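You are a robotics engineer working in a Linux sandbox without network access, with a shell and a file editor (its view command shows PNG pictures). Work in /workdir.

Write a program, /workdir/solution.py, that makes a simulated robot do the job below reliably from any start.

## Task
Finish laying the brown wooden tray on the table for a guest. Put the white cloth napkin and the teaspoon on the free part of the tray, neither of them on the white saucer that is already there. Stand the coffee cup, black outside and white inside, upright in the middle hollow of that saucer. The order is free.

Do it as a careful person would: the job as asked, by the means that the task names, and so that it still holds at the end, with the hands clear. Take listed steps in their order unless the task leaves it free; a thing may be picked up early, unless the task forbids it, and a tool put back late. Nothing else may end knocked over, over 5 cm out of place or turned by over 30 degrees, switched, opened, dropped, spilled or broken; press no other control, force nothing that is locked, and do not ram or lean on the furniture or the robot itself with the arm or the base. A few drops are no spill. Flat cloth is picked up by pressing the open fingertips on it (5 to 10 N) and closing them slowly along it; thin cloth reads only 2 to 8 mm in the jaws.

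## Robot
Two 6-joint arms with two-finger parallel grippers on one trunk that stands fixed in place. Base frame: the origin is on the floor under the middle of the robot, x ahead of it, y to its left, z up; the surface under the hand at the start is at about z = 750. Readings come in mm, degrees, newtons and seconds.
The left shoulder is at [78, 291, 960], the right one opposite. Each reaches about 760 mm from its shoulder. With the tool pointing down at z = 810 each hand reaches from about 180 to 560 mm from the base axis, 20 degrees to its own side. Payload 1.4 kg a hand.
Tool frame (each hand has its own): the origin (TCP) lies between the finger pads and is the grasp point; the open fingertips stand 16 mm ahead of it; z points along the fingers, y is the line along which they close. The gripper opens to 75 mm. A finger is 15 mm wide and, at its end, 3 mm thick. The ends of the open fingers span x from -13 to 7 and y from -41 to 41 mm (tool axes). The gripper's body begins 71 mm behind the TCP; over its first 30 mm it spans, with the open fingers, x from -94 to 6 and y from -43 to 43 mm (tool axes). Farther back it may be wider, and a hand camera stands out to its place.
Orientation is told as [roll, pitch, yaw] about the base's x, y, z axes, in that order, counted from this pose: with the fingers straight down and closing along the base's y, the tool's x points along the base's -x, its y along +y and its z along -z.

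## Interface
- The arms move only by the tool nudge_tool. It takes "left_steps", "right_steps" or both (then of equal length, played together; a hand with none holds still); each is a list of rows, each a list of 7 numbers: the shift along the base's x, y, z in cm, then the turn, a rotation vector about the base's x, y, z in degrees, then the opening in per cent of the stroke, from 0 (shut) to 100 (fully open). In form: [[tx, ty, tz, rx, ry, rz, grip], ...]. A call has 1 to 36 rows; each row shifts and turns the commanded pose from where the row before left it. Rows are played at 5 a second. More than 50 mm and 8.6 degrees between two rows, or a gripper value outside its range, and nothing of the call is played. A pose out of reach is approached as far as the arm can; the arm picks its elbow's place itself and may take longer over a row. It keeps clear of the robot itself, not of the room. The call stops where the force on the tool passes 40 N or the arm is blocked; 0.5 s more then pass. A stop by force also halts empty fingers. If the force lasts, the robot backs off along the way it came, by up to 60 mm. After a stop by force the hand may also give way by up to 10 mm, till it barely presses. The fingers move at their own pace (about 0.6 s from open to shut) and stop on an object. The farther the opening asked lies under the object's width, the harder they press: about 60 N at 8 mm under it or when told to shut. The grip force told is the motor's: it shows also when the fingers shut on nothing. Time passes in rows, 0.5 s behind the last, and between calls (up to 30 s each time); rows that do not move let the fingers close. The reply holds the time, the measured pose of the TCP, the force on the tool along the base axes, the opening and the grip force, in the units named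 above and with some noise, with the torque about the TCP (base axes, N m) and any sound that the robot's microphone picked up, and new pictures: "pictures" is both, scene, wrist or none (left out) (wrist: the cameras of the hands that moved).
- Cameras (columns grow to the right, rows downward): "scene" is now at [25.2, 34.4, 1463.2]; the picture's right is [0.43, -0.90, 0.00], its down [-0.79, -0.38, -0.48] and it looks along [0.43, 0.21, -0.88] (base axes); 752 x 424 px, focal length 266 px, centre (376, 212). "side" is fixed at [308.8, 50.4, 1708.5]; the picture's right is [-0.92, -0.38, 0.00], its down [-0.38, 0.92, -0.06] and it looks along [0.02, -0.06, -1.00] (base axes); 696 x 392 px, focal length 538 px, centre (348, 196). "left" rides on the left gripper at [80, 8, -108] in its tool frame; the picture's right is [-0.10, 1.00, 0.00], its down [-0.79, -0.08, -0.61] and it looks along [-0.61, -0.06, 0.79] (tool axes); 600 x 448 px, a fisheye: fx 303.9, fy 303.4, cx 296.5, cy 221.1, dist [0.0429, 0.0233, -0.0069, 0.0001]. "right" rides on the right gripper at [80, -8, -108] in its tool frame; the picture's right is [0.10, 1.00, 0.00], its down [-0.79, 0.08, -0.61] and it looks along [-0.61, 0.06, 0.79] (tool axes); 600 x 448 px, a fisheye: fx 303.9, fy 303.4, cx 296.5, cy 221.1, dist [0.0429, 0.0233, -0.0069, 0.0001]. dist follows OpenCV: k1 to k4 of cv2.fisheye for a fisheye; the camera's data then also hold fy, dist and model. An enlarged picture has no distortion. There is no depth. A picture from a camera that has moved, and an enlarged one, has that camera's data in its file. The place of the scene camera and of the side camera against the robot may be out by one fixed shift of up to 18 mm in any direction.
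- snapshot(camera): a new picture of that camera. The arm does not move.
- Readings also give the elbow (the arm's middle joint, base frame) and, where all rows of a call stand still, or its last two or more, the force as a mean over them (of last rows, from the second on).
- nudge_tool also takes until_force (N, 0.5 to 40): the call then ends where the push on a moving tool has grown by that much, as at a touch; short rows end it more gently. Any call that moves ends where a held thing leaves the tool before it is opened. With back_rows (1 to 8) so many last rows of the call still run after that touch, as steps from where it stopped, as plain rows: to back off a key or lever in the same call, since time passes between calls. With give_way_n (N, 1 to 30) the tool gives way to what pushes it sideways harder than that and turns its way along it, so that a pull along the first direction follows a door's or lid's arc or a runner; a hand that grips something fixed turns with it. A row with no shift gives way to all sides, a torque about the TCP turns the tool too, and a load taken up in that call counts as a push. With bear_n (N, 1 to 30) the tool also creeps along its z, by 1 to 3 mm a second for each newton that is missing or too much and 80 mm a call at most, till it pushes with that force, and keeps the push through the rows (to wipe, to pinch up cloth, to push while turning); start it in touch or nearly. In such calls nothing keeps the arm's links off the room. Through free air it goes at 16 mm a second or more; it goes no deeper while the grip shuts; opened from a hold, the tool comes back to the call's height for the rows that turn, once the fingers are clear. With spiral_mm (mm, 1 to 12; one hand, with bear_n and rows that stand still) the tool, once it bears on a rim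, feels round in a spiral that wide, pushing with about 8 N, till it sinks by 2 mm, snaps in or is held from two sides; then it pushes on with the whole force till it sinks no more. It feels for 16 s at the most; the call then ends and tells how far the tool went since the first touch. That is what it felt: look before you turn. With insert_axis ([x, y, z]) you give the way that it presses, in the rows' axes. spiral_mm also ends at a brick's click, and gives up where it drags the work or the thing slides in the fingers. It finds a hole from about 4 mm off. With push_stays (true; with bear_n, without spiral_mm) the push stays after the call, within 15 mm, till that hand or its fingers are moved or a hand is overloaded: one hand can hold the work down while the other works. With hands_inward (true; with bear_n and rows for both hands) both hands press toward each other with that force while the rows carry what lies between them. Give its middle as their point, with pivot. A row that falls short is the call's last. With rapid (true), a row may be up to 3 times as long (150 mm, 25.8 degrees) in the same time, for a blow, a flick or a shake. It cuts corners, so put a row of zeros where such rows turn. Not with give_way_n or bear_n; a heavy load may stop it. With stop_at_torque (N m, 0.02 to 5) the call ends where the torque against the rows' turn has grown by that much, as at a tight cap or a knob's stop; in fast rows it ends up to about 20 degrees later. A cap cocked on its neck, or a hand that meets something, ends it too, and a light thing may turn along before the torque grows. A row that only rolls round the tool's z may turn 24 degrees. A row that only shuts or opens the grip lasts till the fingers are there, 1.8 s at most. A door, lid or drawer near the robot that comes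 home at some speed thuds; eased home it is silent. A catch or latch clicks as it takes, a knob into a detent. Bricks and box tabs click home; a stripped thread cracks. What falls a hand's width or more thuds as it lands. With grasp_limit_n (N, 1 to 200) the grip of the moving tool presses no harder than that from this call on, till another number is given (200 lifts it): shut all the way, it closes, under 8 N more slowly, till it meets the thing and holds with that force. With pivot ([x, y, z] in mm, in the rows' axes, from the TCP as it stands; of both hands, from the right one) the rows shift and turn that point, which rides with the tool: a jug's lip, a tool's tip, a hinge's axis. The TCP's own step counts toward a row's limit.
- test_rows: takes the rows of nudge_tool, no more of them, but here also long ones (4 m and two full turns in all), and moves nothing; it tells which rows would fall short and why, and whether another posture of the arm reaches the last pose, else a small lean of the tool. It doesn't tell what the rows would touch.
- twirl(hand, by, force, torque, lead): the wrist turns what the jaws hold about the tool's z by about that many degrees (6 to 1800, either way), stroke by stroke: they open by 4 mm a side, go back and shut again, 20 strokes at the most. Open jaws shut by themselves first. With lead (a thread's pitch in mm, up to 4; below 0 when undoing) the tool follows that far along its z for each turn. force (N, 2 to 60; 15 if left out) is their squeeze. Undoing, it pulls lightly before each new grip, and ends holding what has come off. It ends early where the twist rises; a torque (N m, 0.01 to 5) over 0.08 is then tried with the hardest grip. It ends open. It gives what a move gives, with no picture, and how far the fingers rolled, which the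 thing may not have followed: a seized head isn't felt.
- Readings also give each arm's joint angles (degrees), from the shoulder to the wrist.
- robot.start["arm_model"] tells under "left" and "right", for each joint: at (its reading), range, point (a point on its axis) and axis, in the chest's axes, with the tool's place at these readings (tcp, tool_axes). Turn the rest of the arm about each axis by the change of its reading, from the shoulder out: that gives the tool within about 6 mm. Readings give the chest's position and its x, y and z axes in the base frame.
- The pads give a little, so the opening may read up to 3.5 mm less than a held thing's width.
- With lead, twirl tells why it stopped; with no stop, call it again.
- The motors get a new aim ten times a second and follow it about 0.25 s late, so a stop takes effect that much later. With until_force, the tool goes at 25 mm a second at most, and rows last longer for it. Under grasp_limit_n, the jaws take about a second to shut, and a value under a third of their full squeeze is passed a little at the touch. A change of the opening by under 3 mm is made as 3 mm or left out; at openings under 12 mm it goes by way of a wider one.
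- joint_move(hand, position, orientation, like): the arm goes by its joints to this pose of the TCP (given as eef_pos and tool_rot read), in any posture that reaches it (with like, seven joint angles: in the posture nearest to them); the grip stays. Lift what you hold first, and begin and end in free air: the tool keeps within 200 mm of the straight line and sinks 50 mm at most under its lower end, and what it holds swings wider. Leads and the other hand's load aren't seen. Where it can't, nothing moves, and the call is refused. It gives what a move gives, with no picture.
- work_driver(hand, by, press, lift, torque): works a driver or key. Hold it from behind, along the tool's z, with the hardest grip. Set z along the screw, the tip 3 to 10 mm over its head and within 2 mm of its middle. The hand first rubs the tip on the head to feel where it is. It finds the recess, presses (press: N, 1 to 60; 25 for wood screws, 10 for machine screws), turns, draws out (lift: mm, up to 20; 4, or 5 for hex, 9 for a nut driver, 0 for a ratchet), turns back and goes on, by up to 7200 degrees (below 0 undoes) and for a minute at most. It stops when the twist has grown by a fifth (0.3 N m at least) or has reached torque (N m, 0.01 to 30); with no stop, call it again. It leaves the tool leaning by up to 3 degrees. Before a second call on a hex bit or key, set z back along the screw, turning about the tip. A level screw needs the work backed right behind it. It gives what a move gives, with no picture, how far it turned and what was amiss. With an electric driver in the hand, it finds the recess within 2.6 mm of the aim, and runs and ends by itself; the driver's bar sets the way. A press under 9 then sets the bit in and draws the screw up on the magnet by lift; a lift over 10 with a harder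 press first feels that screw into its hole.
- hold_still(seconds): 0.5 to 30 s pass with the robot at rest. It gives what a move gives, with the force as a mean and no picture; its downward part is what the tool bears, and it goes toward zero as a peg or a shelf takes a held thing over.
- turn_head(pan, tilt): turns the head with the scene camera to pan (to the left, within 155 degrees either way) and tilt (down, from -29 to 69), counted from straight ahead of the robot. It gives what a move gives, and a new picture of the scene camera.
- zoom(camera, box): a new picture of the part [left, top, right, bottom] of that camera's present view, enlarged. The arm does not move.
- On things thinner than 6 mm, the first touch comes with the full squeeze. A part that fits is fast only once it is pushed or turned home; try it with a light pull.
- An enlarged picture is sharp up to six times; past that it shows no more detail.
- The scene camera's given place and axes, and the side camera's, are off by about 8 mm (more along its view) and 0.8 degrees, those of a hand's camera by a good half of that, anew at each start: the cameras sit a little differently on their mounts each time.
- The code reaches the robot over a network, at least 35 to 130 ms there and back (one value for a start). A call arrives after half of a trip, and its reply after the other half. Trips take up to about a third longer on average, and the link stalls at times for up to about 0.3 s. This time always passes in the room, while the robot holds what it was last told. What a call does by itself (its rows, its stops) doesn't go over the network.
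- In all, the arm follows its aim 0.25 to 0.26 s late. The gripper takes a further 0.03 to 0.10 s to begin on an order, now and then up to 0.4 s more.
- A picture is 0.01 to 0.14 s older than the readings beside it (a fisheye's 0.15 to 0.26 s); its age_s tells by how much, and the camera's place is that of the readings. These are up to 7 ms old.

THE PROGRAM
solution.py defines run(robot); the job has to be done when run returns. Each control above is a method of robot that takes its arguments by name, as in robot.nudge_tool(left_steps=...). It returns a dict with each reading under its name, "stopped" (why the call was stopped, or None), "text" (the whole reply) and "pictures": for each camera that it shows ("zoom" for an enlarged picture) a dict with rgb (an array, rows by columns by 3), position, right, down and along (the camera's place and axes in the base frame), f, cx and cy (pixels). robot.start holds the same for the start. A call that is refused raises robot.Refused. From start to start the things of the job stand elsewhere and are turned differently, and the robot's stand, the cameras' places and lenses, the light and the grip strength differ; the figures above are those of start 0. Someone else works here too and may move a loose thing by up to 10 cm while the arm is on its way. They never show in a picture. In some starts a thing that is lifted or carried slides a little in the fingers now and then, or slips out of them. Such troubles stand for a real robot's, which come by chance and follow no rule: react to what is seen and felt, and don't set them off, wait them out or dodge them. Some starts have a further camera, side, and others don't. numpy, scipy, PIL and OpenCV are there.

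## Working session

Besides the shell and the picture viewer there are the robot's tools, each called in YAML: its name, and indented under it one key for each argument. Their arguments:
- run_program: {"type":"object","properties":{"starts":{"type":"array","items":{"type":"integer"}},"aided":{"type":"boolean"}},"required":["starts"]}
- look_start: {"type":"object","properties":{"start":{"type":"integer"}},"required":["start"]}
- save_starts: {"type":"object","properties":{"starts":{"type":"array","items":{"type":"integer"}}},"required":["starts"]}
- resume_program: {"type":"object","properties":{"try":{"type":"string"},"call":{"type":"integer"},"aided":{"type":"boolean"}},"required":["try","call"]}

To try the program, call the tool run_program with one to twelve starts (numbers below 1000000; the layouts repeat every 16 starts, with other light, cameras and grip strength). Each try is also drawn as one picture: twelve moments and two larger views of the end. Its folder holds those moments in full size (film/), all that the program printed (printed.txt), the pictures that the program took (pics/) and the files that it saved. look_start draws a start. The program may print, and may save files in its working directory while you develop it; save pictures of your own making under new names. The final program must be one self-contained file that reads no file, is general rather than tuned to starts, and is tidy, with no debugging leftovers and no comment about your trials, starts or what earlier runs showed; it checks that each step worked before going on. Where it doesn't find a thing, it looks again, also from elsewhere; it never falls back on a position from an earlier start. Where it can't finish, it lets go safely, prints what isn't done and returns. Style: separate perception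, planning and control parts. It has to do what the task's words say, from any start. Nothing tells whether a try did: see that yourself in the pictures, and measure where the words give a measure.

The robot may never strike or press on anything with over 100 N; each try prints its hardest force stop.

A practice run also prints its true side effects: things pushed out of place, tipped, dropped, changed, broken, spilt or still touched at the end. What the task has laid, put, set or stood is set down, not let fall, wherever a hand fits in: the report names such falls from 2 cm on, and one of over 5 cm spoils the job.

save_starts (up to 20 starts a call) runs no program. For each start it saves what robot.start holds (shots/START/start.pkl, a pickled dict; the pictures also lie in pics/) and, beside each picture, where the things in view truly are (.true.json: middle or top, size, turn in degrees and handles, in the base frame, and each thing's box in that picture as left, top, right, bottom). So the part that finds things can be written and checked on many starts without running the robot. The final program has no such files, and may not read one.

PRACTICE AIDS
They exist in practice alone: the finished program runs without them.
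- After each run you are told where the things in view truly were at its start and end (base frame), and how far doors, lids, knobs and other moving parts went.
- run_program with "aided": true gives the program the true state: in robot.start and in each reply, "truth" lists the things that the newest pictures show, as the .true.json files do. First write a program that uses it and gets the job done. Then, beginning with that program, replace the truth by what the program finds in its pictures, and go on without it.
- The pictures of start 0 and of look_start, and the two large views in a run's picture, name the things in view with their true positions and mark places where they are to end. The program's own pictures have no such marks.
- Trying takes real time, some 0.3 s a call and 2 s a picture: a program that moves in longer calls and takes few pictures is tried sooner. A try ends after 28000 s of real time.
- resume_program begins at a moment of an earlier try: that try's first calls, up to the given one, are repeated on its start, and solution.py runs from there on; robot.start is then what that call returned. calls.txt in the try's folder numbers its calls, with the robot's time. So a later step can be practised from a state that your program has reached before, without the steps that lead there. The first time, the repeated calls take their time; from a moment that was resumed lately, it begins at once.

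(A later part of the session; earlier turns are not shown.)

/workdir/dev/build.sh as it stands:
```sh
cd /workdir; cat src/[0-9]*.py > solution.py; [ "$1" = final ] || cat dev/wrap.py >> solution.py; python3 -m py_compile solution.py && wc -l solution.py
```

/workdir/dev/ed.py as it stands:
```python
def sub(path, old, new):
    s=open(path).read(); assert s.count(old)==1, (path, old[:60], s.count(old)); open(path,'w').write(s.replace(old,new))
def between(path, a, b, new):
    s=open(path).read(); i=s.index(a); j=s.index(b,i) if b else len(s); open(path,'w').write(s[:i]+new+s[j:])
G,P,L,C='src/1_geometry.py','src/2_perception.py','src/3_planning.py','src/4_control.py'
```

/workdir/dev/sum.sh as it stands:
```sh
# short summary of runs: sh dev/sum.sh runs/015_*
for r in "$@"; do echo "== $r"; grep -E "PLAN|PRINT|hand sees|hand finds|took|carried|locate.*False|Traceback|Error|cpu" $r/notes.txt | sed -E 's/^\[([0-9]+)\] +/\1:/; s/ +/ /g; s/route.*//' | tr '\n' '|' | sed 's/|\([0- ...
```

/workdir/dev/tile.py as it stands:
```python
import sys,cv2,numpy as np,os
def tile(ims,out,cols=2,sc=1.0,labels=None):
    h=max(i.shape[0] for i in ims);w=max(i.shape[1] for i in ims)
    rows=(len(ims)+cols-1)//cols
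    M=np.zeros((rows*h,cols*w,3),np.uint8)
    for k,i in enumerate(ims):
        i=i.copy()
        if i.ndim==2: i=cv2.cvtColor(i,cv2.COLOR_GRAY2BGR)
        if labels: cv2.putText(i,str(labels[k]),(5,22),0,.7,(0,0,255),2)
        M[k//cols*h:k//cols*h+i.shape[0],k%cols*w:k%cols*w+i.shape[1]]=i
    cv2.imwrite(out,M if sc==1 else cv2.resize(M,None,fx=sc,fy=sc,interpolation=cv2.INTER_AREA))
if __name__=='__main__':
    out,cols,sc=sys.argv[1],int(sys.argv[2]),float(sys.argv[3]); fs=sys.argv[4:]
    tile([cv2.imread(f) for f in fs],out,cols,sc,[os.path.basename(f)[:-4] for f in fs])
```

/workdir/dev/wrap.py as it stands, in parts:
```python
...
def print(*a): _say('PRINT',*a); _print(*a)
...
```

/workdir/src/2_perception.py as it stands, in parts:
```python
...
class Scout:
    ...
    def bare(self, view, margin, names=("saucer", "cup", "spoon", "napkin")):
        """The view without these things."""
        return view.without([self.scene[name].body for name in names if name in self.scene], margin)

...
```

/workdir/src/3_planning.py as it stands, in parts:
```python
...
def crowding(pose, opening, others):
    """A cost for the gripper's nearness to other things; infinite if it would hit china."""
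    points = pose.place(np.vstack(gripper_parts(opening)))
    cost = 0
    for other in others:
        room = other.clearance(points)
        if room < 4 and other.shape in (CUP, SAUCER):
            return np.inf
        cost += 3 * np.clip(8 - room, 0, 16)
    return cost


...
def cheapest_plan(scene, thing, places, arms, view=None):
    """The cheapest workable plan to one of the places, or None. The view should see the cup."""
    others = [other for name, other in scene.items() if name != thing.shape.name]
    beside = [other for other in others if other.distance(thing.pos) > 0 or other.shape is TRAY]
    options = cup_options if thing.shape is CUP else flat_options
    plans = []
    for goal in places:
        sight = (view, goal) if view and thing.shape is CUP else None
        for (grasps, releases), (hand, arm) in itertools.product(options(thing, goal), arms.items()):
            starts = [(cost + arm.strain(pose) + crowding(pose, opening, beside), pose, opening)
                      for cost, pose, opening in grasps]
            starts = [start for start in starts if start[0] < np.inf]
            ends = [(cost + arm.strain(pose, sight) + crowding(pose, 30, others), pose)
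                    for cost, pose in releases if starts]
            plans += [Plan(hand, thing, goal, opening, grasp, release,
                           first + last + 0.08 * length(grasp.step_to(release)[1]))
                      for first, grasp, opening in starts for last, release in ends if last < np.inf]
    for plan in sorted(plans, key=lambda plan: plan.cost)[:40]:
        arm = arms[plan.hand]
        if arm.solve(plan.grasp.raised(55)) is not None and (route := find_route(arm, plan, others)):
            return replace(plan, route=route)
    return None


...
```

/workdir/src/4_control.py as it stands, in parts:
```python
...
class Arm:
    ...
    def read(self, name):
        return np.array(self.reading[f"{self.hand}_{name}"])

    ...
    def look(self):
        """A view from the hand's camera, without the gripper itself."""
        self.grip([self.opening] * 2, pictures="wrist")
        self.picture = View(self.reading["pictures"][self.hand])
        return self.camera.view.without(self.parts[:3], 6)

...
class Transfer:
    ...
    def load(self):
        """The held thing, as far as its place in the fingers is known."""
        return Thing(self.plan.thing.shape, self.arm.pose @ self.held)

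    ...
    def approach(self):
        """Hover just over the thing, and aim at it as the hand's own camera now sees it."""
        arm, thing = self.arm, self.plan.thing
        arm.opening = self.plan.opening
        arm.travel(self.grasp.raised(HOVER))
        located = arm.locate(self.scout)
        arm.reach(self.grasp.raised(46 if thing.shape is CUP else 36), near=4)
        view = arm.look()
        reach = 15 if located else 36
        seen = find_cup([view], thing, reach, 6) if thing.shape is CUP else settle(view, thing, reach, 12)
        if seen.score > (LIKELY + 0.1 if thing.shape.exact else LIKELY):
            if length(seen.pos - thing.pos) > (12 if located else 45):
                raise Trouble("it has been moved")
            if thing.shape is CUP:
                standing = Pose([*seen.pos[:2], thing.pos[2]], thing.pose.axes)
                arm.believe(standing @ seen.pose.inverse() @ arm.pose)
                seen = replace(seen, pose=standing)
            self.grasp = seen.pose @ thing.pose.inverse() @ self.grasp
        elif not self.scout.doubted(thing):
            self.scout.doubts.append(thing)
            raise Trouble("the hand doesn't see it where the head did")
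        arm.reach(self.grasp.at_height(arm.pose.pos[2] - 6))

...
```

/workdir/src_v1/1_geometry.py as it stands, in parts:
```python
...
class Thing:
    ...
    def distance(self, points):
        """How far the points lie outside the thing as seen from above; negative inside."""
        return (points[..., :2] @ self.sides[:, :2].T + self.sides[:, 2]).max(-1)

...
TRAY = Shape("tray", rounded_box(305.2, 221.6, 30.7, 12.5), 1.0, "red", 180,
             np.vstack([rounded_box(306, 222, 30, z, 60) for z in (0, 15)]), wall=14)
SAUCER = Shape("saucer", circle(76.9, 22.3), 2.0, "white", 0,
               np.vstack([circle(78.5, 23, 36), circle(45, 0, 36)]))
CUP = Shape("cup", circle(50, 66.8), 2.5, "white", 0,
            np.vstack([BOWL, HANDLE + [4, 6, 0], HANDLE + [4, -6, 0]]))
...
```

View /workdir/dev/t.png

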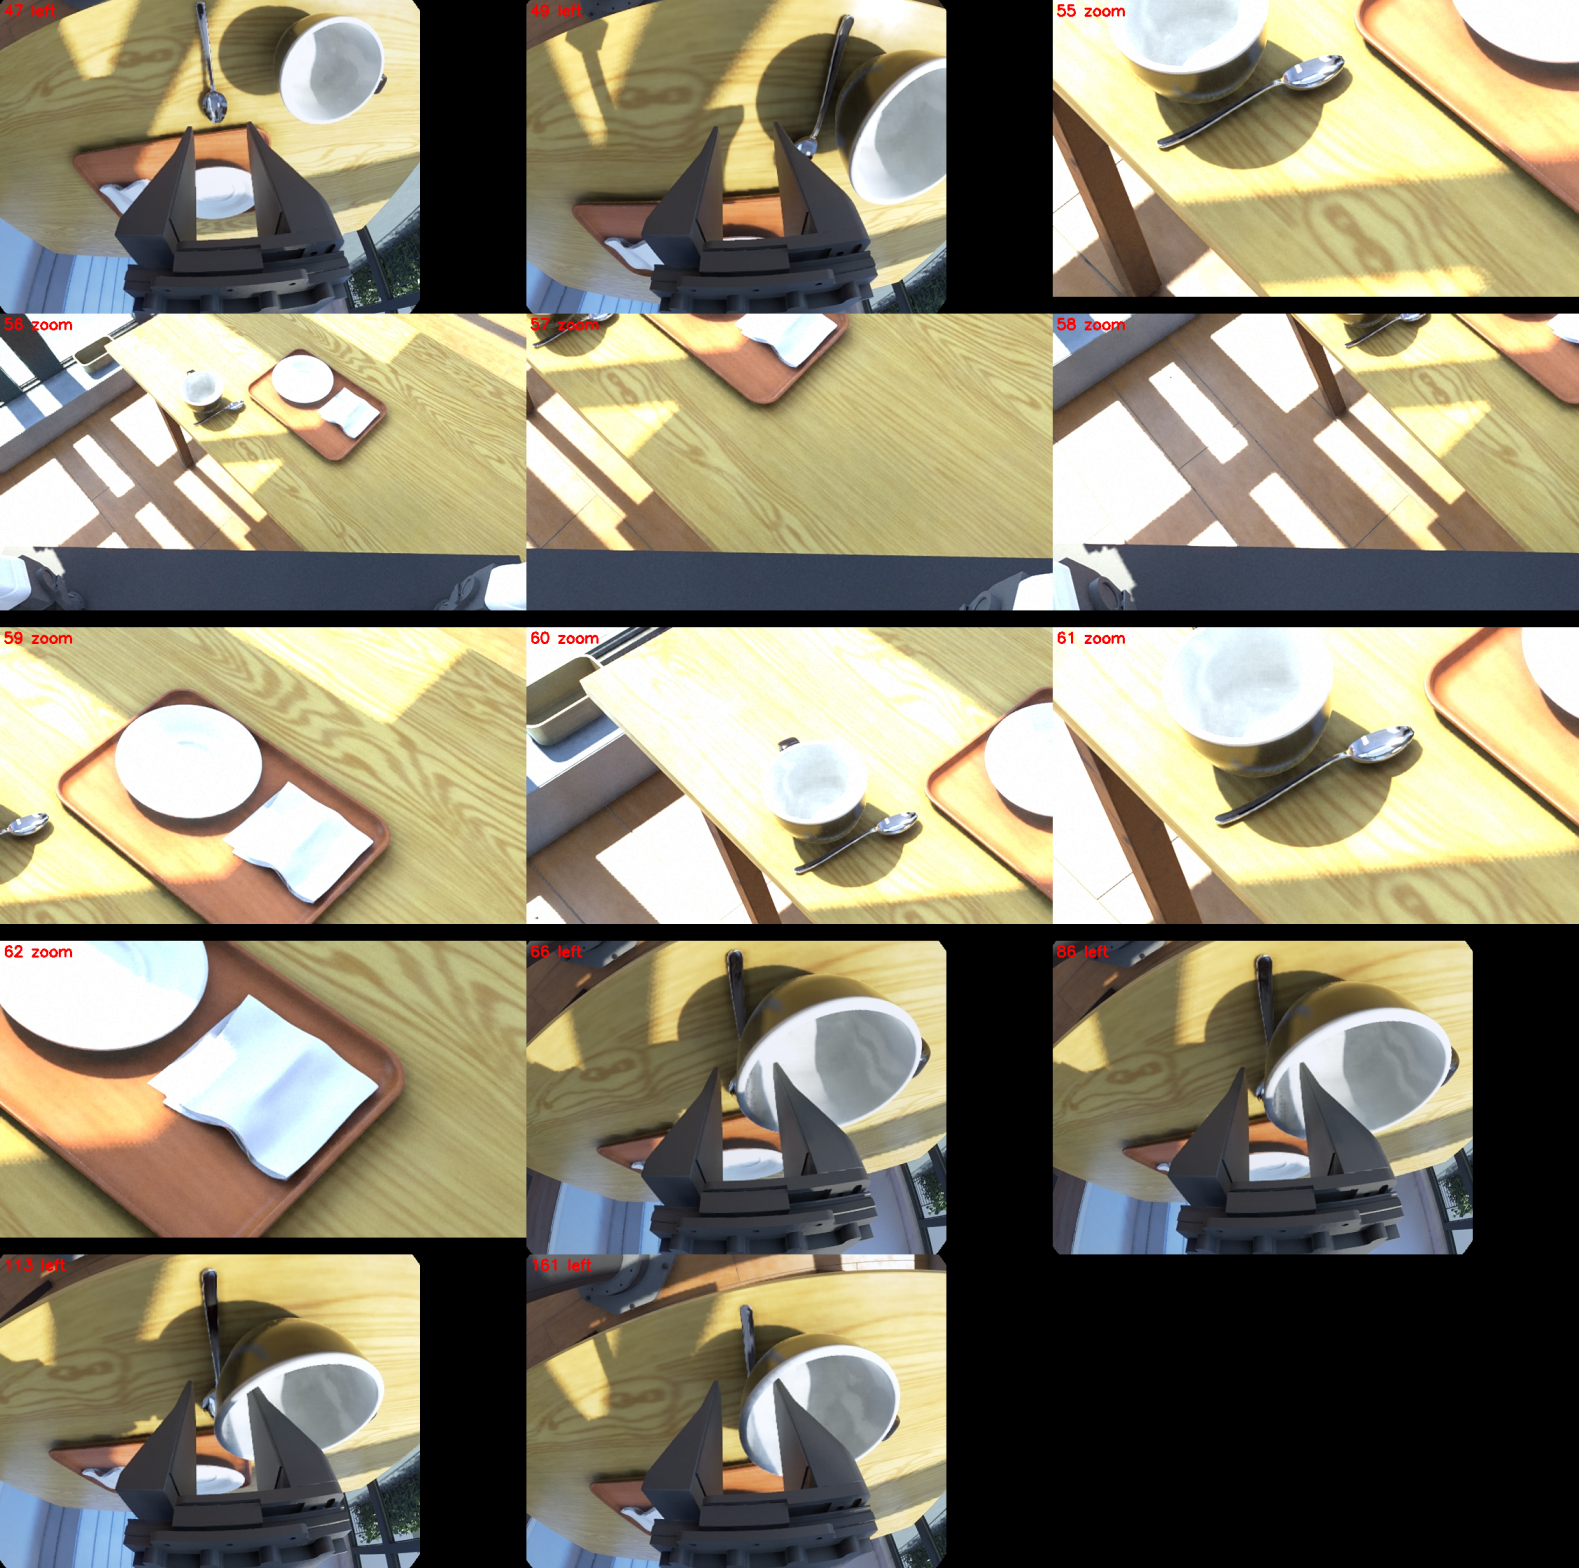

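```bash
cd /workdir && cat > dev/ends.py <<'E'
import sys,pickle; sys.path.insert(0,'dev')
from tile import *
import numpy as np
# ends.py RUN... : the last close-up of the tray in each run
ims=[];lab=[]
for run in sys.argv[1:]:
    L=pickle.load(open(run+'/log.pkl','rb')); i=max(i for i,e in enumerate(L) if e[0]!='zoom')+1
    ims.append(L[i][2]['pictures']['zoom']['rgb'][20:-10,110:-110,::-1]); lab.append(run.split('_')[-1])
tile(ims,'dev/t.png',3,1.0,lab)
E
python3 dev/ends.py runs/015_start*
```

```text
(no output)
```

View /workdir/dev/t.png

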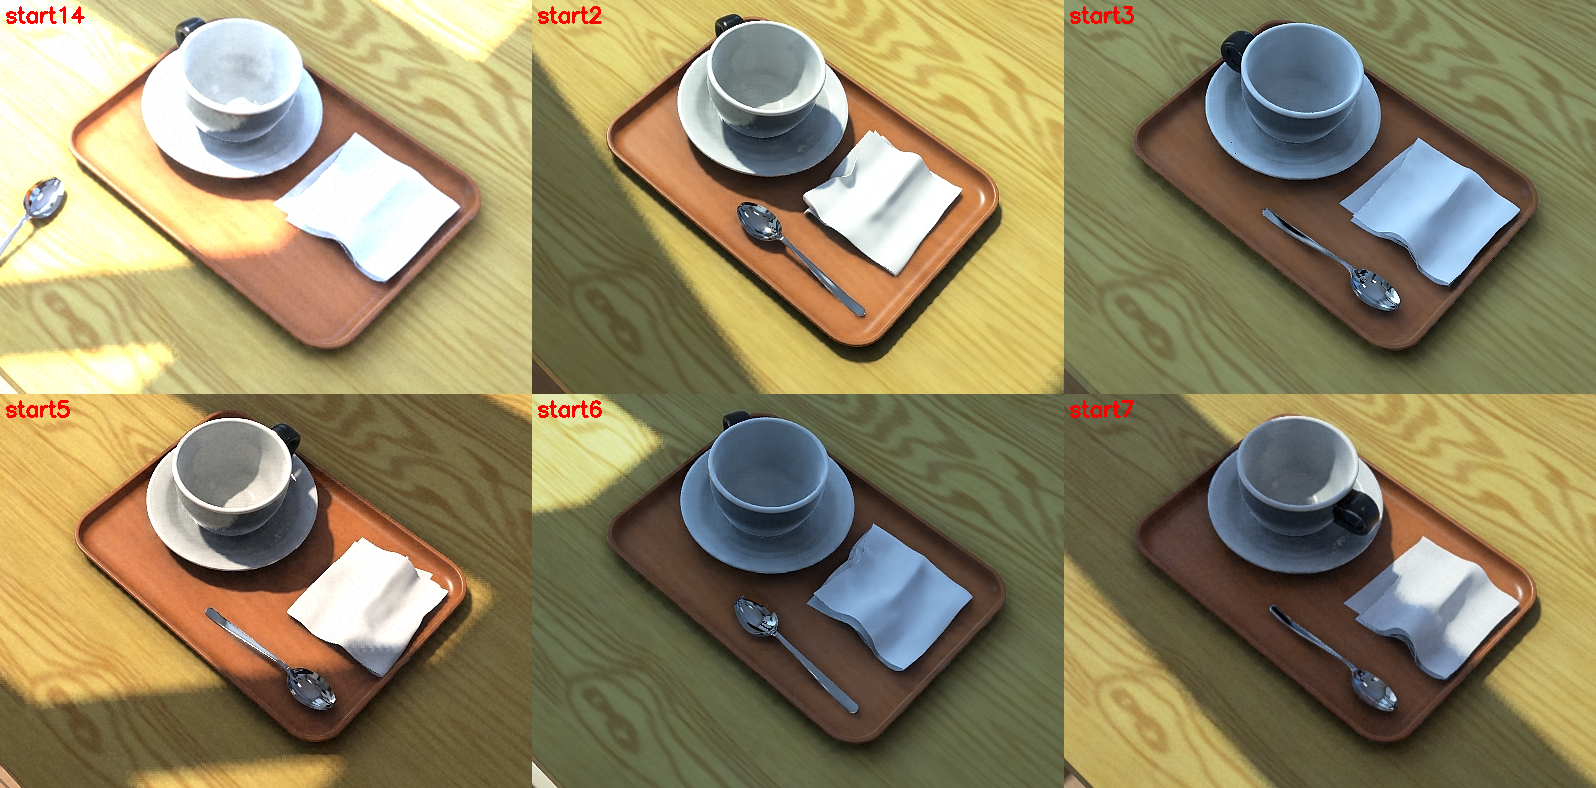

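```bash
cd /workdir && python3 - <<'E'
exec(open('dev/ed.py').read())
sub(L,'''    beside = [other for other in others if other.distance(thing.pos) > 0 or other.shape is TRAY]
''','''    beside = [other for other in others
              if other.shape in (TRAY, CUP) or other.distance(thing.pos) > 0]
''')
sub(L,'''        if room < 4 and other.shape in (CUP, SAUCER):
''','''        if room < {CUP: 10, SAUCER: 4}.get(other.shape, -np.inf):
''')
sub(C,'''        view = arm.look()
        reach =''','''        view = self.scout.bare(arm.look(), 3, {"cup"} - {self.name})
        reach =''')
E
sh dev/build.sh
```

```text
1522 solution.py
```

run_program:
  starts: [14,8,10,11,12,13,15,4]
  aided: true

```text
start 14: the program ran to its end; ended at 232 s after 126 calls; force stops 0; side effects: none; picture: runs/016_start14/film.png
truly, at the start (base frame, mm): cloth napkin middle [393.0, -49.0, 752.0], its own corners [[401.0, 29.0, 751.0], [387.0, 23.0, 753.0], [392.0, 21.0, 753.0], [396.0, 24.0, 755.0]], 28% lying open; tray top [554.0, -132.0, 754.0], turned -134.0 degrees; teaspoon middle [474.0, 64.0, 757.0], turned -45.0 degrees; coffee cup middle [555.0, 154.0, 784.0], turned 31.0 degrees; saucer top [611.0, -101.0, 761.0], turned -135.0 degrees; wooden tray middle [554.0, -132.0, 757.0], turned -134.0 degrees; saucer middle [611.0, -101.0, 765.0], turned -135.0 degrees
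truly, at the end (base frame, mm): cloth napkin middle [512.0, -216.0, 763.0], its own corners [[509.0, -146.0, 755.0], [493.0, -155.0, 757.0], [502.0, -155.0, 757.0], [506.0, -155.0, 758.0]], 21% lying open; tray top [554.0, -131.0, 754.0], turned -134.0 degrees; teaspoon middle [456.0, -131.0, 761.0], turned -133.0 degrees; coffee cup middle [623.0, -95.0, 796.0], turned 30.0 degrees; saucer top [611.0, -101.0, 761.0], turned -135.0 degrees
The tray is laid.

start 8: the program ran to its end; ended at 254 s after 159 calls; force stops 0; side effects: none; picture: runs/016_start8/film.png
truly, at the start (base frame, mm): cloth napkin middle [393.0, 22.0, 752.0], its own corners [[401.0, 100.0, 751.0], [387.0, 94.0, 753.0], [392.0, 92.0, 753.0], [396.0, 94.0, 755.0]], 28% lying open; tray top [554.0, -61.0, 754.0], turned -134.0 degrees; teaspoon middle [443.0, 137.0, 757.0], turned -45.0 degrees; coffee cup middle [652.0, 218.0, 784.0], turned 131.0 degrees; saucer top [611.0, -30.0, 761.0], turned -135.0 degrees; wooden tray middle [554.0, -61.0, 757.0], turned -134.0 degrees; saucer middle [611.0, -30.0, 765.0], turned -135.0 degrees
truly, at the end (base frame, mm): cloth napkin middle [511.0, -141.0, 759.0], its own corners [[515.0, -63.0, 756.0], [498.0, -72.0, 757.0], [504.0, -73.0, 757.0], [507.0, -70.0, 759.0]], 26% lying open; tray top [554.0, -61.0, 754.0], turned -134.0 degrees; teaspoon middle [460.0, -54.0, 761.0], turned 48.0 degrees; coffee cup middle [601.0, -19.0, 796.0], turned 128.0 degrees; saucer top [611.0, -30.0, 761.0], turned -135.0 degrees
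The spoon: the hand doesn't see it where the head did. Looking again.
The tray is laid.

start 10: the program ran to its end; ended at 316 s after 199 calls; force stops 0; side effects: none; picture: runs/016_start10/film.png
truly, at the start (base frame, mm): cloth napkin middle [357.0, -14.0, 752.0], its own corners [[366.0, 65.0, 751.0], [351.0, 58.0, 753.0], [357.0, 57.0, 753.0], [361.0, 59.0, 755.0]], 28% lying open; tray top [518.0, -96.0, 754.0], turned -134.0 degrees; teaspoon middle [407.0, 100.0, 757.0], turned 155.0 degrees; coffee cup middle [556.0, 212.0, 784.0], turned -23.0 degrees; saucer top [576.0, -66.0, 761.0], turned -135.0 degrees; wooden tray middle [518.0, -96.0, 757.0], turned -134.0 degrees; saucer middle [576.0, -66.0, 765.0], turned -135.0 degrees
truly, at the end (base frame, mm): cloth napkin middle [477.0, -173.0, 758.0], its own corners [[482.0, -95.0, 755.0], [466.0, -104.0, 757.0], [472.0, -104.0, 758.0], [474.0, -102.0, 761.0]], 27% lying open; tray top [518.0, -96.0, 754.0], turned -134.0 degrees; teaspoon middle [428.0, -94.0, 761.0], turned -130.0 degrees; coffee cup middle [588.0, -70.0, 796.0], turned -20.0 degrees; saucer top [576.0, -66.0, 761.0], turned -135.0 degrees
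The spoon: the hand doesn't see it where the head did. Looking again.
The tray is laid.

start 11: the program ran to its end; ended at 275 s after 160 calls; force stops 0; side effects: none; picture: runs/016_start11/film.png
truly, at the start (base frame, mm): cloth napkin middle [322.0, 22.0, 752.0], its own corners [[330.0, 100.0, 751.0], [316.0, 94.0, 753.0], [322.0, 92.0, 753.0], [325.0, 94.0, 755.0]], 28% lying open; tray top [483.0, -61.0, 754.0], turned -134.0 degrees; teaspoon middle [346.0, 170.0, 757.0], turned 44.0 degrees; coffee cup middle [561.0, 325.0, 784.0], turned 130.0 degrees; saucer top [540.0, -30.0, 761.0], turned -135.0 degrees; wooden tray middle [483.0, -61.0, 757.0], turned -134.0 degrees; saucer middle [540.0, -30.0, 765.0], turned -135.0 degrees
truly, at the end (base frame, mm): cloth napkin middle [438.0, -140.0, 760.0], its own corners [[449.0, -62.0, 755.0], [432.0, -70.0, 757.0], [434.0, -74.0, 758.0], [431.0, -74.0, 758.0]], 26% lying open; tray top [482.0, -60.0, 754.0], turned -135.0 degrees; teaspoon middle [391.0, -53.0, 761.0], turned 45.0 degrees; coffee cup middle [527.0, -19.0, 796.0], turned 139.0 degrees; saucer top [540.0, -30.0, 761.0], turned -135.0 degrees
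The spoon: stopped in row 5 (left hand): the held thing left the tool; the commanded pose is now the measured one. Looking again.
The tray is laid.

start 12: the program ran to its end; ended at 227 s after 130 calls; force stops 0; side effects: none; picture: runs/016_start12/film.png
truly, at the start (base frame, mm): cloth napkin middle [357.0, -14.0, 752.0], its own corners [[366.0, 65.0, 751.0], [351.0, 58.0, 753.0], [357.0, 57.0, 753.0], [361.0, 59.0, 755.0]], 28% lying open; tray top [518.0, -96.0, 754.0], turned -134.0 degrees; teaspoon middle [454.0, 219.0, 757.0], turned -138.0 degrees; coffee cup middle [627.0, 278.0, 784.0], turned 117.0 degrees; saucer top [576.0, -65.0, 761.0], turned -135.0 degrees; wooden tray middle [518.0, -96.0, 757.0], turned -134.0 degrees; saucer middle [576.0, -65.0, 765.0], turned -135.0 degrees
truly, at the end (base frame, mm): cloth napkin middle [474.0, -173.0, 758.0], its own corners [[550.0, -175.0, 755.0], [543.0, -167.0, 757.0], [543.0, -172.0, 757.0], [547.0, -174.0, 759.0]], 26% lying open; tray top [518.0, -96.0, 754.0], turned -134.0 degrees; teaspoon middle [429.0, -84.0, 761.0], turned -128.0 degrees; coffee cup middle [565.0, -52.0, 796.0], turned 119.0 degrees; saucer top [576.0, -66.0, 761.0], turned -135.0 degrees
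The tray is laid.

start 13: the program ran to its end; ended at 286 s after 196 calls; force stops 0; side effects: none; picture: runs/016_start13/film.png
truly, at the start (base frame, mm): cloth napkin middle [322.0, 22.0, 752.0], its own corners [[330.0, 100.0, 751.0], [316.0, 94.0, 753.0], [322.0, 92.0, 753.0], [325.0, 94.0, 755.0]], 28% lying open; tray top [483.0, -61.0, 754.0], turned -134.0 degrees; teaspoon middle [403.0, 134.0, 757.0], turned -45.0 degrees; coffee cup middle [605.0, 291.0, 784.0], turned 125.0 degrees; saucer top [540.0, -30.0, 761.0], turned -135.0 degrees; wooden tray middle [483.0, -61.0, 757.0], turned -134.0 degrees; saucer middle [540.0, -30.0, 765.0], turned -135.0 degrees
truly, at the end (base frame, mm): cloth napkin middle [432.0, -139.0, 760.0], its own corners [[440.0, -63.0, 756.0], [423.0, -70.0, 757.0], [426.0, -74.0, 757.0], [430.0, -71.0, 758.0]], 26% lying open; tray top [477.0, -59.0, 754.0], turned -136.0 degrees; teaspoon middle [375.0, -32.0, 761.0], turned 43.0 degrees; coffee cup middle [528.0, -17.0, 796.0], turned 117.0 degrees; saucer top [535.0, -31.0, 761.0], turned -137.0 degrees
The tray is laid.

start 15: the program ran to its end; ended at 351 s after 213 calls; force stops 0; side effects: none; picture: runs/016_start15/film.png
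truly, at the start (base frame, mm): cloth napkin middle [357.0, -14.0, 752.0], its own corners [[366.0, 65.0, 751.0], [351.0, 58.0, 753.0], [357.0, 57.0, 753.0], [361.0, 59.0, 755.0]], 28% lying open; tray top [518.0, -96.0, 754.0], turned -134.0 degrees; teaspoon middle [400.0, 102.0, 757.0], turned -32.0 degrees; coffee cup middle [639.0, 263.0, 784.0], turned -71.0 degrees; saucer top [576.0, -65.0, 761.0], turned -135.0 degrees; wooden tray middle [518.0, -96.0, 757.0], turned -134.0 degrees; saucer middle [576.0, -65.0, 765.0], turned -135.0 degrees
truly, at the end (base frame, mm): cloth napkin middle [478.0, -181.0, 759.0], its own corners [[481.0, -114.0, 756.0], [464.0, -109.0, 755.0], [465.0, -111.0, 756.0], [474.0, -110.0, 760.0]], 27% lying open; tray top [518.0, -96.0, 754.0], turned -134.0 degrees; teaspoon middle [422.0, -90.0, 761.0], turned 43.0 degrees; coffee cup middle [582.0, -79.0, 796.0], turned -66.0 degrees; saucer top [576.0, -66.0, 761.0], turned -135.0 degrees
The napkin: stopped in row 21 (right hand): the held thing left the tool; the commanded pose is now the measured one. Looking again.
The napkin: the hand doesn't see it where the head did. Looking again.
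The tray is laid.

start 4: the program ran to its end; ended at 224 s after 142 calls; force stops 0; side effects: none; picture: runs/016_start4/film.png
truly, at the start (base frame, mm): cloth napkin middle [393.0, 22.0, 752.0], its own corners [[401.0, 100.0, 751.0], [387.0, 94.0, 753.0], [392.0, 92.0, 753.0], [396.0, 94.0, 755.0]], 28% lying open; tray top [554.0, -61.0, 754.0], turned -134.0 degrees; teaspoon middle [462.0, 201.0, 757.0], turned -156.0 degrees; coffee cup middle [666.0, 335.0, 784.0], turned -12.0 degrees; saucer top [611.0, -30.0, 761.0], turned -135.0 degrees; wooden tray middle [554.0, -61.0, 757.0], turned -134.0 degrees; saucer middle [611.0, -30.0, 765.0], turned -135.0 degrees
truly, at the end (base frame, mm): cloth napkin middle [511.0, -148.0, 760.0], its own corners [[515.0, -72.0, 755.0], [498.0, -81.0, 757.0], [503.0, -83.0, 757.0], [507.0, -79.0, 759.0]], 25% lying open; tray top [554.0, -61.0, 754.0], turned -134.0 degrees; teaspoon middle [462.0, -53.0, 761.0], turned -135.0 degrees; coffee cup middle [624.0, -37.0, 796.0], turned -29.0 degrees; saucer top [611.0, -30.0, 761.0], turned -135.0 degrees
The tray is laid.
```

```bash
cd /workdir && sh dev/sum.sh runs/016_start8 runs/016_start10 runs/016_start11 runs/016_start13 runs/016_start15; python3 dev/ends.py runs/016_start{8,10,11,12,13,15}
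```

```text
== runs/016_start8
14:PLAN napkin right cost 6 open 75 tilt 0/0 |21:hand sees [2.5 0. 0. ] 0.0 sc 0.97|30:took gap 3.8|34:carried gap 3.5
52:PLAN spoon left cost 30 open 34 tilt 0/10 |56:hand sees [-13.7 -0.6 0. ] 13.7 sc 0.06|56:PRINT The spoon: the hand doesn't see it where the head did. Looking again.
69:PLAN spoon right cost 22 open 34 tilt 0/0 |75:hand sees [1.1 0.6 0. ] 0.7 sc 0.86|94:took gap 5.2|98:carried gap 5.2
116:PLAN cup left cost 60 open 42 tilt 43/43 |121:hand finds cup [ 1.5 -0. -1.1] tilt 0.3 sc 1.00|129:took gap 7.5|133:carried gap 7.8|160:PRINT The tray is laid.|160:cpu 33|
[150]   track rel [-1.1 -0.5  0.9] tilt 1.2 sc 0.81/0.99 guess [-2.5  0.1 -2.4] TRUE rel [-0.1 -0.4] tilt 1 z 0.5
3
== runs/016_start10
14:PLAN napkin right cost 5 open 75 tilt 0/0 |19:hand sees [2.5 0. 0. ] -1.7 sc 0.97|26:took gap 3.8|30:carried gap 3.8
48:PLAN spoon left cost 30 open 34 tilt 0/10 |53:hand sees [8.1 6.7 0. ] 10.8 sc 0.06|53:PRINT The spoon: the hand doesn't see it where the head did. Looking again.|90:hand sees [ 1.3 -1.1 0. ] -0.7 sc 0.93
91:PLAN spoon left cost 41 open 34 tilt 15/18 |95:hand sees [-1.7 -0.8 0. ] 0.7 sc 0.93|113:took gap 5.4|117:carried gap 5.4
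136:PLAN cup left cost 53 open 42 tilt 43/43 |142:hand finds cup [-0.7 2.2 2.3] tilt 0.4 sc 1.00|149:took gap 7.4|153:carried gap 7.4|200:PRINT The tray is laid.|200:cpu 38|
[191]   track rel [-1.3  0.2  1.4] tilt 1.0 sc 0.82/0.99 guess [ 0.3  3.  -2.5] TRUE rel [-1.6  1. ] tilt 1 z 0.5
7
== runs/016_start11
14:PLAN napkin right cost 7 open 75 tilt 0/0 |21:hand sees [2.5 0. 0. ] 0.0 sc 0.97|29:took gap 3.6|33:carried gap 3.6
52:PLAN spoon left cost 13 open 34 tilt 0/0 |56:hand sees [-0.6 0.2 0. ] 0.0 sc 0.93|69:took gap 5.9|70:PRINT The spoon: stopped in row 5 (left hand): the held thing left the tool; the commanded pose is now the measured one. Looking again.
77:PLAN spoon left cost 13 open 34 tilt 0/0 |81:hand sees [-0.2 -0.2 0. ] 0.0 sc 0.84|93:took gap 5.9|96:carried gap 5.9
113:PLAN cup left cost 40 open 42 tilt 35/35 |117:hand finds cup [ 2.2 -0.9 -2.6] tilt 1.0 sc 1.00|124:took gap 6.6|130:carried gap 4.3|161:PRINT The tray is laid.|161:cpu 33|
[152]   track rel [-1.3  1.8  0.6] tilt 0.6 sc 0.84/1.00 guess [-2.3  1.8 -0.8] TRUE rel [-2.1  1.5] tilt 0 z 0.0
4
== runs/016_start13
14:PLAN napkin right cost 7 open 75 tilt 0/0 |19:hand sees [0. 0. 0.] 0.0 sc 0.97|25:took gap 3.8|29:carried gap 3.7
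47:PLAN spoon left cost 20 open 34 tilt 0/0 |52:hand sees [0.8 0.2 0. ] -0.5 sc 0.94|66:took gap 6.3|69:carried gap 6.3
93:PLAN cup left cost 45 open 42 tilt 35/35 |101:hand finds cup [ 1.2 0.1 -1.2] tilt 0.5 sc 1.00|108:took gap 6.0|112:carried gap 5.7|197:PRINT The tray is laid.|197:cpu 32|
[187]   track rel [0.3 0.8 5.2] tilt 0.4 sc 0.88/0.99 guess [-0.6 -0.5  6.6] TRUE rel [0.6 1.1] tilt 0 z 5.0
12
== runs/016_start15
14:PLAN napkin right cost 5 open 75 tilt 0/0 |19:hand sees [0. 0. 0.] 0.0 sc 0.95|25:PRINT The napkin: stopped in row 21 (right hand): the held thing left the tool; the commanded pose is now the measured one. Looking again.
63:PLAN napkin right cost 6 open 75 tilt 0/0 |67:hand sees [ 12.5 -15. 0. ] 12.0 sc 0.12|67:PRINT The napkin: the hand doesn't see it where the head did. Looking again.
80:PLAN napkin right cost 1 open 75 tilt 0/0 |84:hand sees [ 0. -5. 0.] -3.4 sc 0.79|89:took gap 4.0|93:carried gap 4.0
113:PLAN spoon left cost 30 open 34 tilt 0/10 |119:hand sees [-0.6 0. 0. ] 0.0 sc 0.94|140:took gap 5.9|144:carried gap 5.9
159:PLAN cup left cost 56 open 42 tilt 43/43 |164:hand finds cup [ 2. -0.6 -2.3] tilt 0.6 sc 1.00|173:took gap 8.0|178:carried gap 7.8|214:PRINT The tray is laid.|214:cpu 35|
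[204]   track rel [ 0.1 -0.5  1.3] tilt 0.4 sc 0.88/0.99 guess [ 0.7  0.9 -0.6] TRUE rel [ 0.1 -0.8] tilt 1 z 1.0
5
```

View /workdir/dev/t.png

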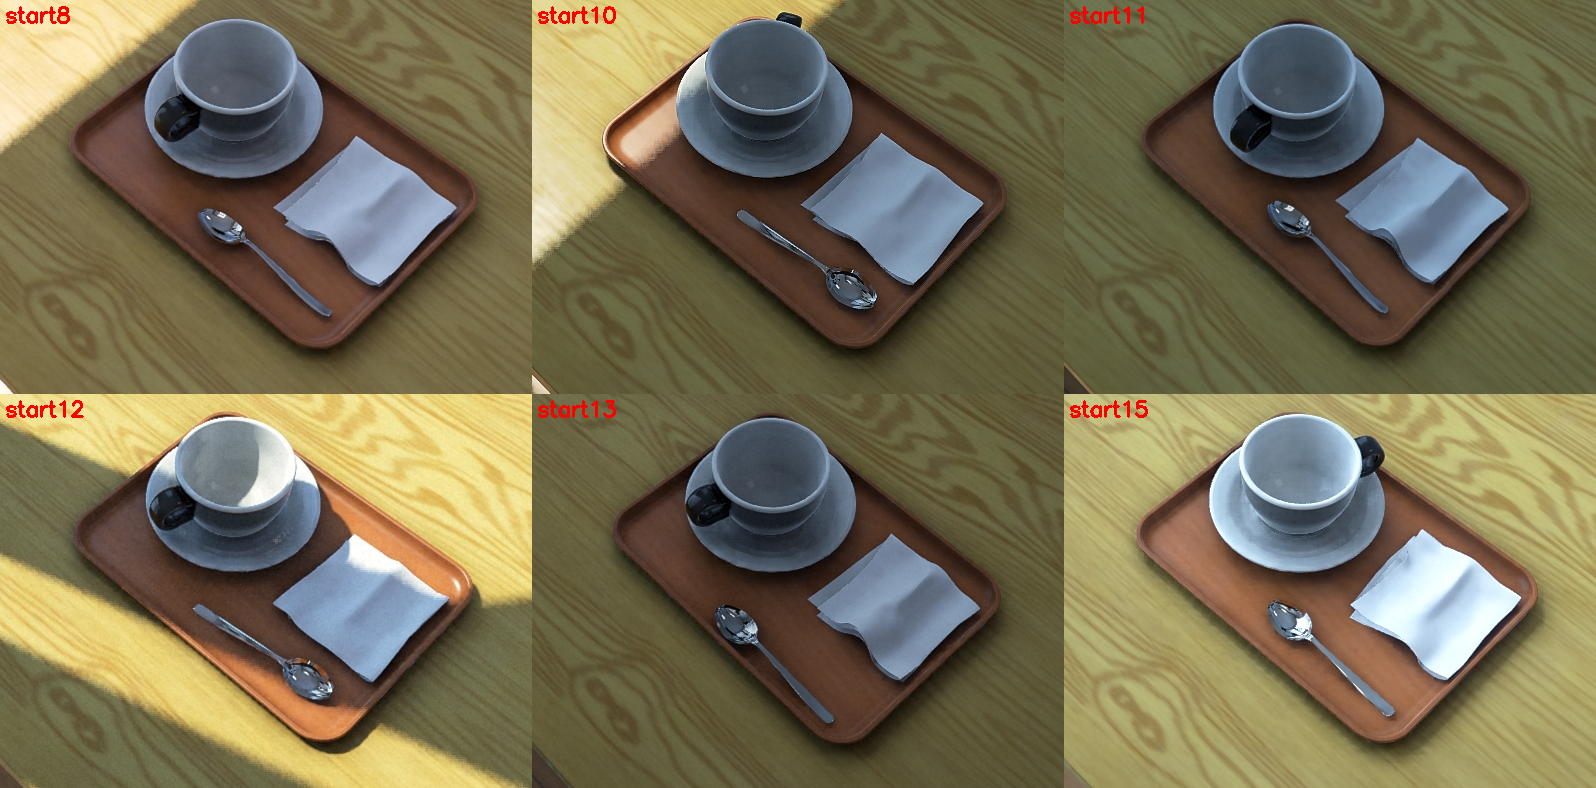

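```bash
cd /workdir && sed -n '/PLAN spoon/,$p' runs/016_start13/notes.txt | sed -E 's/SURVEY.*\| spoon/spoon/; s/ +/ /g' | cut -c1-150; cat > dev/moves.py <<'E'
import pickle,sys
L=pickle.load(open(sys.argv[1]+'/log.pkl','rb')); last={}
for i,(n,k,r) in enumerate(L):
    for t in r.get('truth',[]):
        if t['name'] in sys.argv[2:]:
            c=(t.get('centre') or t.get('top'),t.get('yaw'),t.get('tilt')); key=(t['name'],'top' in t)
            if c!=last.get(key): print(i,t['name'][:4],*c,end=' | ')
            last[key]=c
print()
E
python3 dev/moves.py runs/016_start13 tray teaspoon
```

```text
[47] PLAN spoon left cost 20 open 34 tilt 0/0 route 25 z 800
[49] locate left True [ 5.2 -13.8 1.7] [-1.8 -4. 1. ]
[51] reach [ 1.4 -0.9 0.4] [0.1 0.4 0. ] lead [-1.1 2.8 -5.6 0.3 0.7 0.1]
[52] hand sees [0.8 0.2 0. ] -0.5 sc 0.94
[53] reach [-0.4 0.8 0.2] [ 0.1 -0.2 0. ] lead [-0.7 1.8 -5.6 0.3 0.4 0.1]
[53] approached, shift (array([0.9, 0.3, 0. ]), array([ 0. , 0. , -0.5]))
[58] descend True [-0.1 -0.7 3. ] [0.1 0.1 0.1] lead [ -2.9 2.6 -15.4 0.8 0.6 0.1] F [ 0.9 -0.2 7.2]
[66] took gap 6.3
[67] reach [-1.5 1.3 -1.4] [-0.3 0. 0. ] lead [ 4.6 -2.5 7.5 -0.4 -1.1 -0. ]
[69] reach [ 0.3 -0.3 -3.3] [-0.4 0.1 0.2] lead [-1.1 -0.4 -0.5 -0.3 0.2 0.3]
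[69] carried gap 6.3
[70] locate left True [ 17.3 -30.6 17.5] [-1.5 -2.2 -0.6]
[72] reach [-0.4 0.5 -1.2] [ 0. -0. -0.2] lead [ 1.5 -1.1 7. -0.4 -1. -0.6]
[78] descend True [ 1.8 -2.2 14.6] [ 0.6 -0.2 -0.1] lead [ -7.2 7.6 -34.4 2.2 1.2 0.5] F [-3.8 3.7 12.7]
[80] let go; goal [394.9 -61.1 754. ]
[93] spoon [380.8 -38.1 754. ] yaw 42 tilt 0.0 sc 0.96 | napkin [ 439.4 -148.1 754. ] yaw 43 tilt 0.0 sc 0.92 ['napkin', 'spoon']
[93] PLAN cup left cost 45 open 42 tilt 35/35 route 25 z 852
[95] locate left True [ 6.5 -8.3 5.9] [-1.4 -3.4 2.2]
[100] reach [ 1.6 -0.3 3.3] [-0.2 0.6 0.1] lead [ 0.1 0.1 9.2 0.1 -0.6 -0.1]
[101] hand finds cup [ 1.2 0.1 -1.2] tilt 0.5 sc 1.00
[102] reach [-1.3 0.1 -0.5] [ 0.1 -0.5 0. ] lead [ 1.4 0. 9.6 0.1 -1.1 -0. ]
[102] approached, shift (array([1.2, 0.1, 0. ]), array([ 0., 0., -0.]))
[107] descend False [ 0.5 0.6 -0.6] [ 0.1 0.1 -0.1] lead [-2. -0.3 -3.6 0.2 0.5 -0. ] F [-6. -0.7 1.2]
[108] took gap 6.0
[110] reach [ 1.1 2.9 -0.5] [-0.5 -0.5 -0. ] lead [10.5 -3.4 28.4 -0.8 -3.9 -0.4]
[112] reach [1.5 0.3 3.1] [-0.1 0.2 -0.4] lead [ 7.1 -9.4 11.6 -2.1 -1.6 0.1]
[112] carried gap 5.7
[114] locate right True [ 0.4 -11.5 8.1] [ 2.2 -1.1 0.2]
[116] track rel [ 0.5 -5.9 34.2] tilt 2.8 sc 0.95/0.99 guess [ 1.9 0.1 33.9] TRUE rel [-0.6 -6. ] tilt 3 z 33.5
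[119] reach [1.4 0. 0.2] [0.2 0.1 0.1] lead [ 7.1 -6.9 14.9 -2.4 -1.9 -0.1]
[121] track rel [ 0.2 -1.6 11.6] tilt 0.1 sc 0.89/1.00 guess [ 1.5 0.1 12.3] TRUE rel [ 0.4 -2. ] tilt 1 z 11.0
[123] reach [-1.2 0.1 0.2] [ 0. -0.2 -0. ] lead [ 9.9 -6.7 14.2 -2.3 -2.2 -0.1]
[125] track rel [-1.2 0.2 6.4] tilt 0.1 sc 0.88/0.99 guess [-1.4 0.4 6.3] TRUE rel [-0.6 -0. ] tilt 0 z 6.5
[126] handed over [-3.1 1.7 -0.1] [-0.5 -0.5 0.1]
[128] track rel [-2.5 3. 0.6] tilt 0.5 sc 0.84/0.99 guess [-3.8 2.5 -0.2] TRUE rel [-1.6 2. ] tilt 0 z 0.0
[134] reach [ 1. 1.2 -1.7] [-0. 0.1 0.1] lead [ 9.3 -9.7 29. -2.9 -3.1 -0.2]
[138] reach [-0.6 -0.5 0.6] [ 0.1 0.3 -0.2] lead [ 6.7 -8. 14.8 -2.2 -1.9 -0.1]
[140] track rel [-0. 0.2 5.9] tilt 0.3 sc 0.89/0.99 guess [-0.2 -0.8 6.5] TRUE rel [ 0.4 -1. ] tilt 1 z 5.5
[141] handed over [-3. 2.1 0.4] [-0.7 -0.6 -0.1]
[143] track rel [-3.7 1.3 1.1] tilt 0.6 sc 0.75/0.99 guess [-2.7 2.7 0.1] TRUE rel [-3.6 1. ] tilt 0 z 0.5
[151] reach [ 0.8 -0.6 1.3] [ 0.2 0.1 -0.1] lead [10.2 -9.3 31.6 -3.1 -3.2 -0. ]
[157] reach [-0.2 -0.2 -0.5] [ 0. -0.1 0. ] lead [ 7.4 -7.6 11.4 -2.4 -1.7 -0. ]
[159] track rel [ 2.8 -2.9 4.2] tilt 3.6 sc 0.82/0.99 guess [-1.2 0.1 5.6] TRUE rel [ 1.4 -2. ] tilt 4 z 3.0
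[161] reach [-0.5 -1.1 -0.3] [ 0.1 -0. -0.1] lead [ 6.9 -5.4 12.5 -1.8 -1.4 -0.2]
[163] track rel [ 2.7 -2. 1.5] tilt 0.3 sc 0.85/0.99 guess [-0.4 -1.3 5.8] TRUE rel [ 2.4 -2. ] tilt 1 z 1.5
[168] reach [ 0.6 0.9 -0.7] [-0.2 0.2 0. ] lead [ 8.3 -9.6 28. -3.2 -3. 0. ]
[170] track rel [0.5 2. 5.2] tilt 0.5 sc 0.90/0.96 guess [0.3 0.9 5. ] TRUE rel [0.4 2. ] tilt 1 z 5.0
[171] reach [-0. 0.2 0.2] [-0. 0.2 -0. ] lead [ 8.3 -9.9 27.9 -3.2 -2.8 0. ]
[173] track rel [0.3 0.5 6.3] tilt 0.1 sc 0.88/1.00 guess [0.7 0.2 6.1] TRUE rel [0.4 1. ] tilt 1 z 5.5
[174] handed over [-3.1 2.9 -0.6] [-0.7 -0.6 -0.1]
[176] track rel [-3.7 2. 0.8] tilt 0.4 sc 0.76/0.99 guess [-3.5 3.7 -0.9] TRUE rel [-2.4 3.1] tilt 0 z 0.0
[182] reach [-0.1 1.2 -2.5] [-0.1 -0.1 0.1] lead [ 8.7 -9.7 27.5 -2.7 -2.9 -0.1]
[185] reach [-0.5 -0.3 0.5] [ 0.1 -0.1 -0.2] lead [ 6. -7.4 8.4 -1.7 -1.4 -0.3]
[187] track rel [0.3 0.8 5.2] tilt 0.4 sc 0.88/0.99 guess [-0.6 -0.5 6.6] TRUE rel [0.6 1.1] tilt 0 z 5.0
[188] handed over [-0.1 2. -0.3] [-0.3 -0.2 -0. ]
[190] let go; goal [539.2 -39.4 761. ]
[197] spoon [380.8 -38.1 754. ] yaw 42 tilt 0.0 sc 0.97 | napkin [ 439.4 -148.1 754. ] yaw 43 tilt 0.0 sc 0.92 ['napkin', 'spoon', 'cup']
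[197] PRINT The tray is laid.
[197] cpu 32
0 tray [483.0, -61.0, 754.0] -134.0 None | 0 teas [403.0, 134.0, 757.0] -45.0 0 | 65 teas [402.0, 133.0, 758.0] -44.0 3 | 66 teas [407.0, 132.0, 785.0] -44.0 4 | 67 teas [396.0, -54.0, 799.0] 46.0 2 | 68 teas [391.0, -53.0, 784.0] 46.0 3 | 70 teas [376.0, -36.0, 772.0] 45.0 1 | 71 teas [378.0, -35.0, 777.0] 45.0 2 | 72 teas [383.0, -39.0, 777.0] 44.0 4 | 73 teas [379.0, -35.0, 762.0] 44.0 2 | 74 teas [380.0, -36.0, 761.0] 43.0 2 | 75 teas [381.0, -38.0, 761.0] 45.0 4 | 76 teas [381.0, -38.0, 761.0] 45.0 5 | 78 teas [381.0, -39.0, 761.0] 45.0 8 | 79 tray [477.0, -59.0, 754.0] -136.0 None | 79 teas [375.0, -32.0, 761.0] 43.0 0 | 
```

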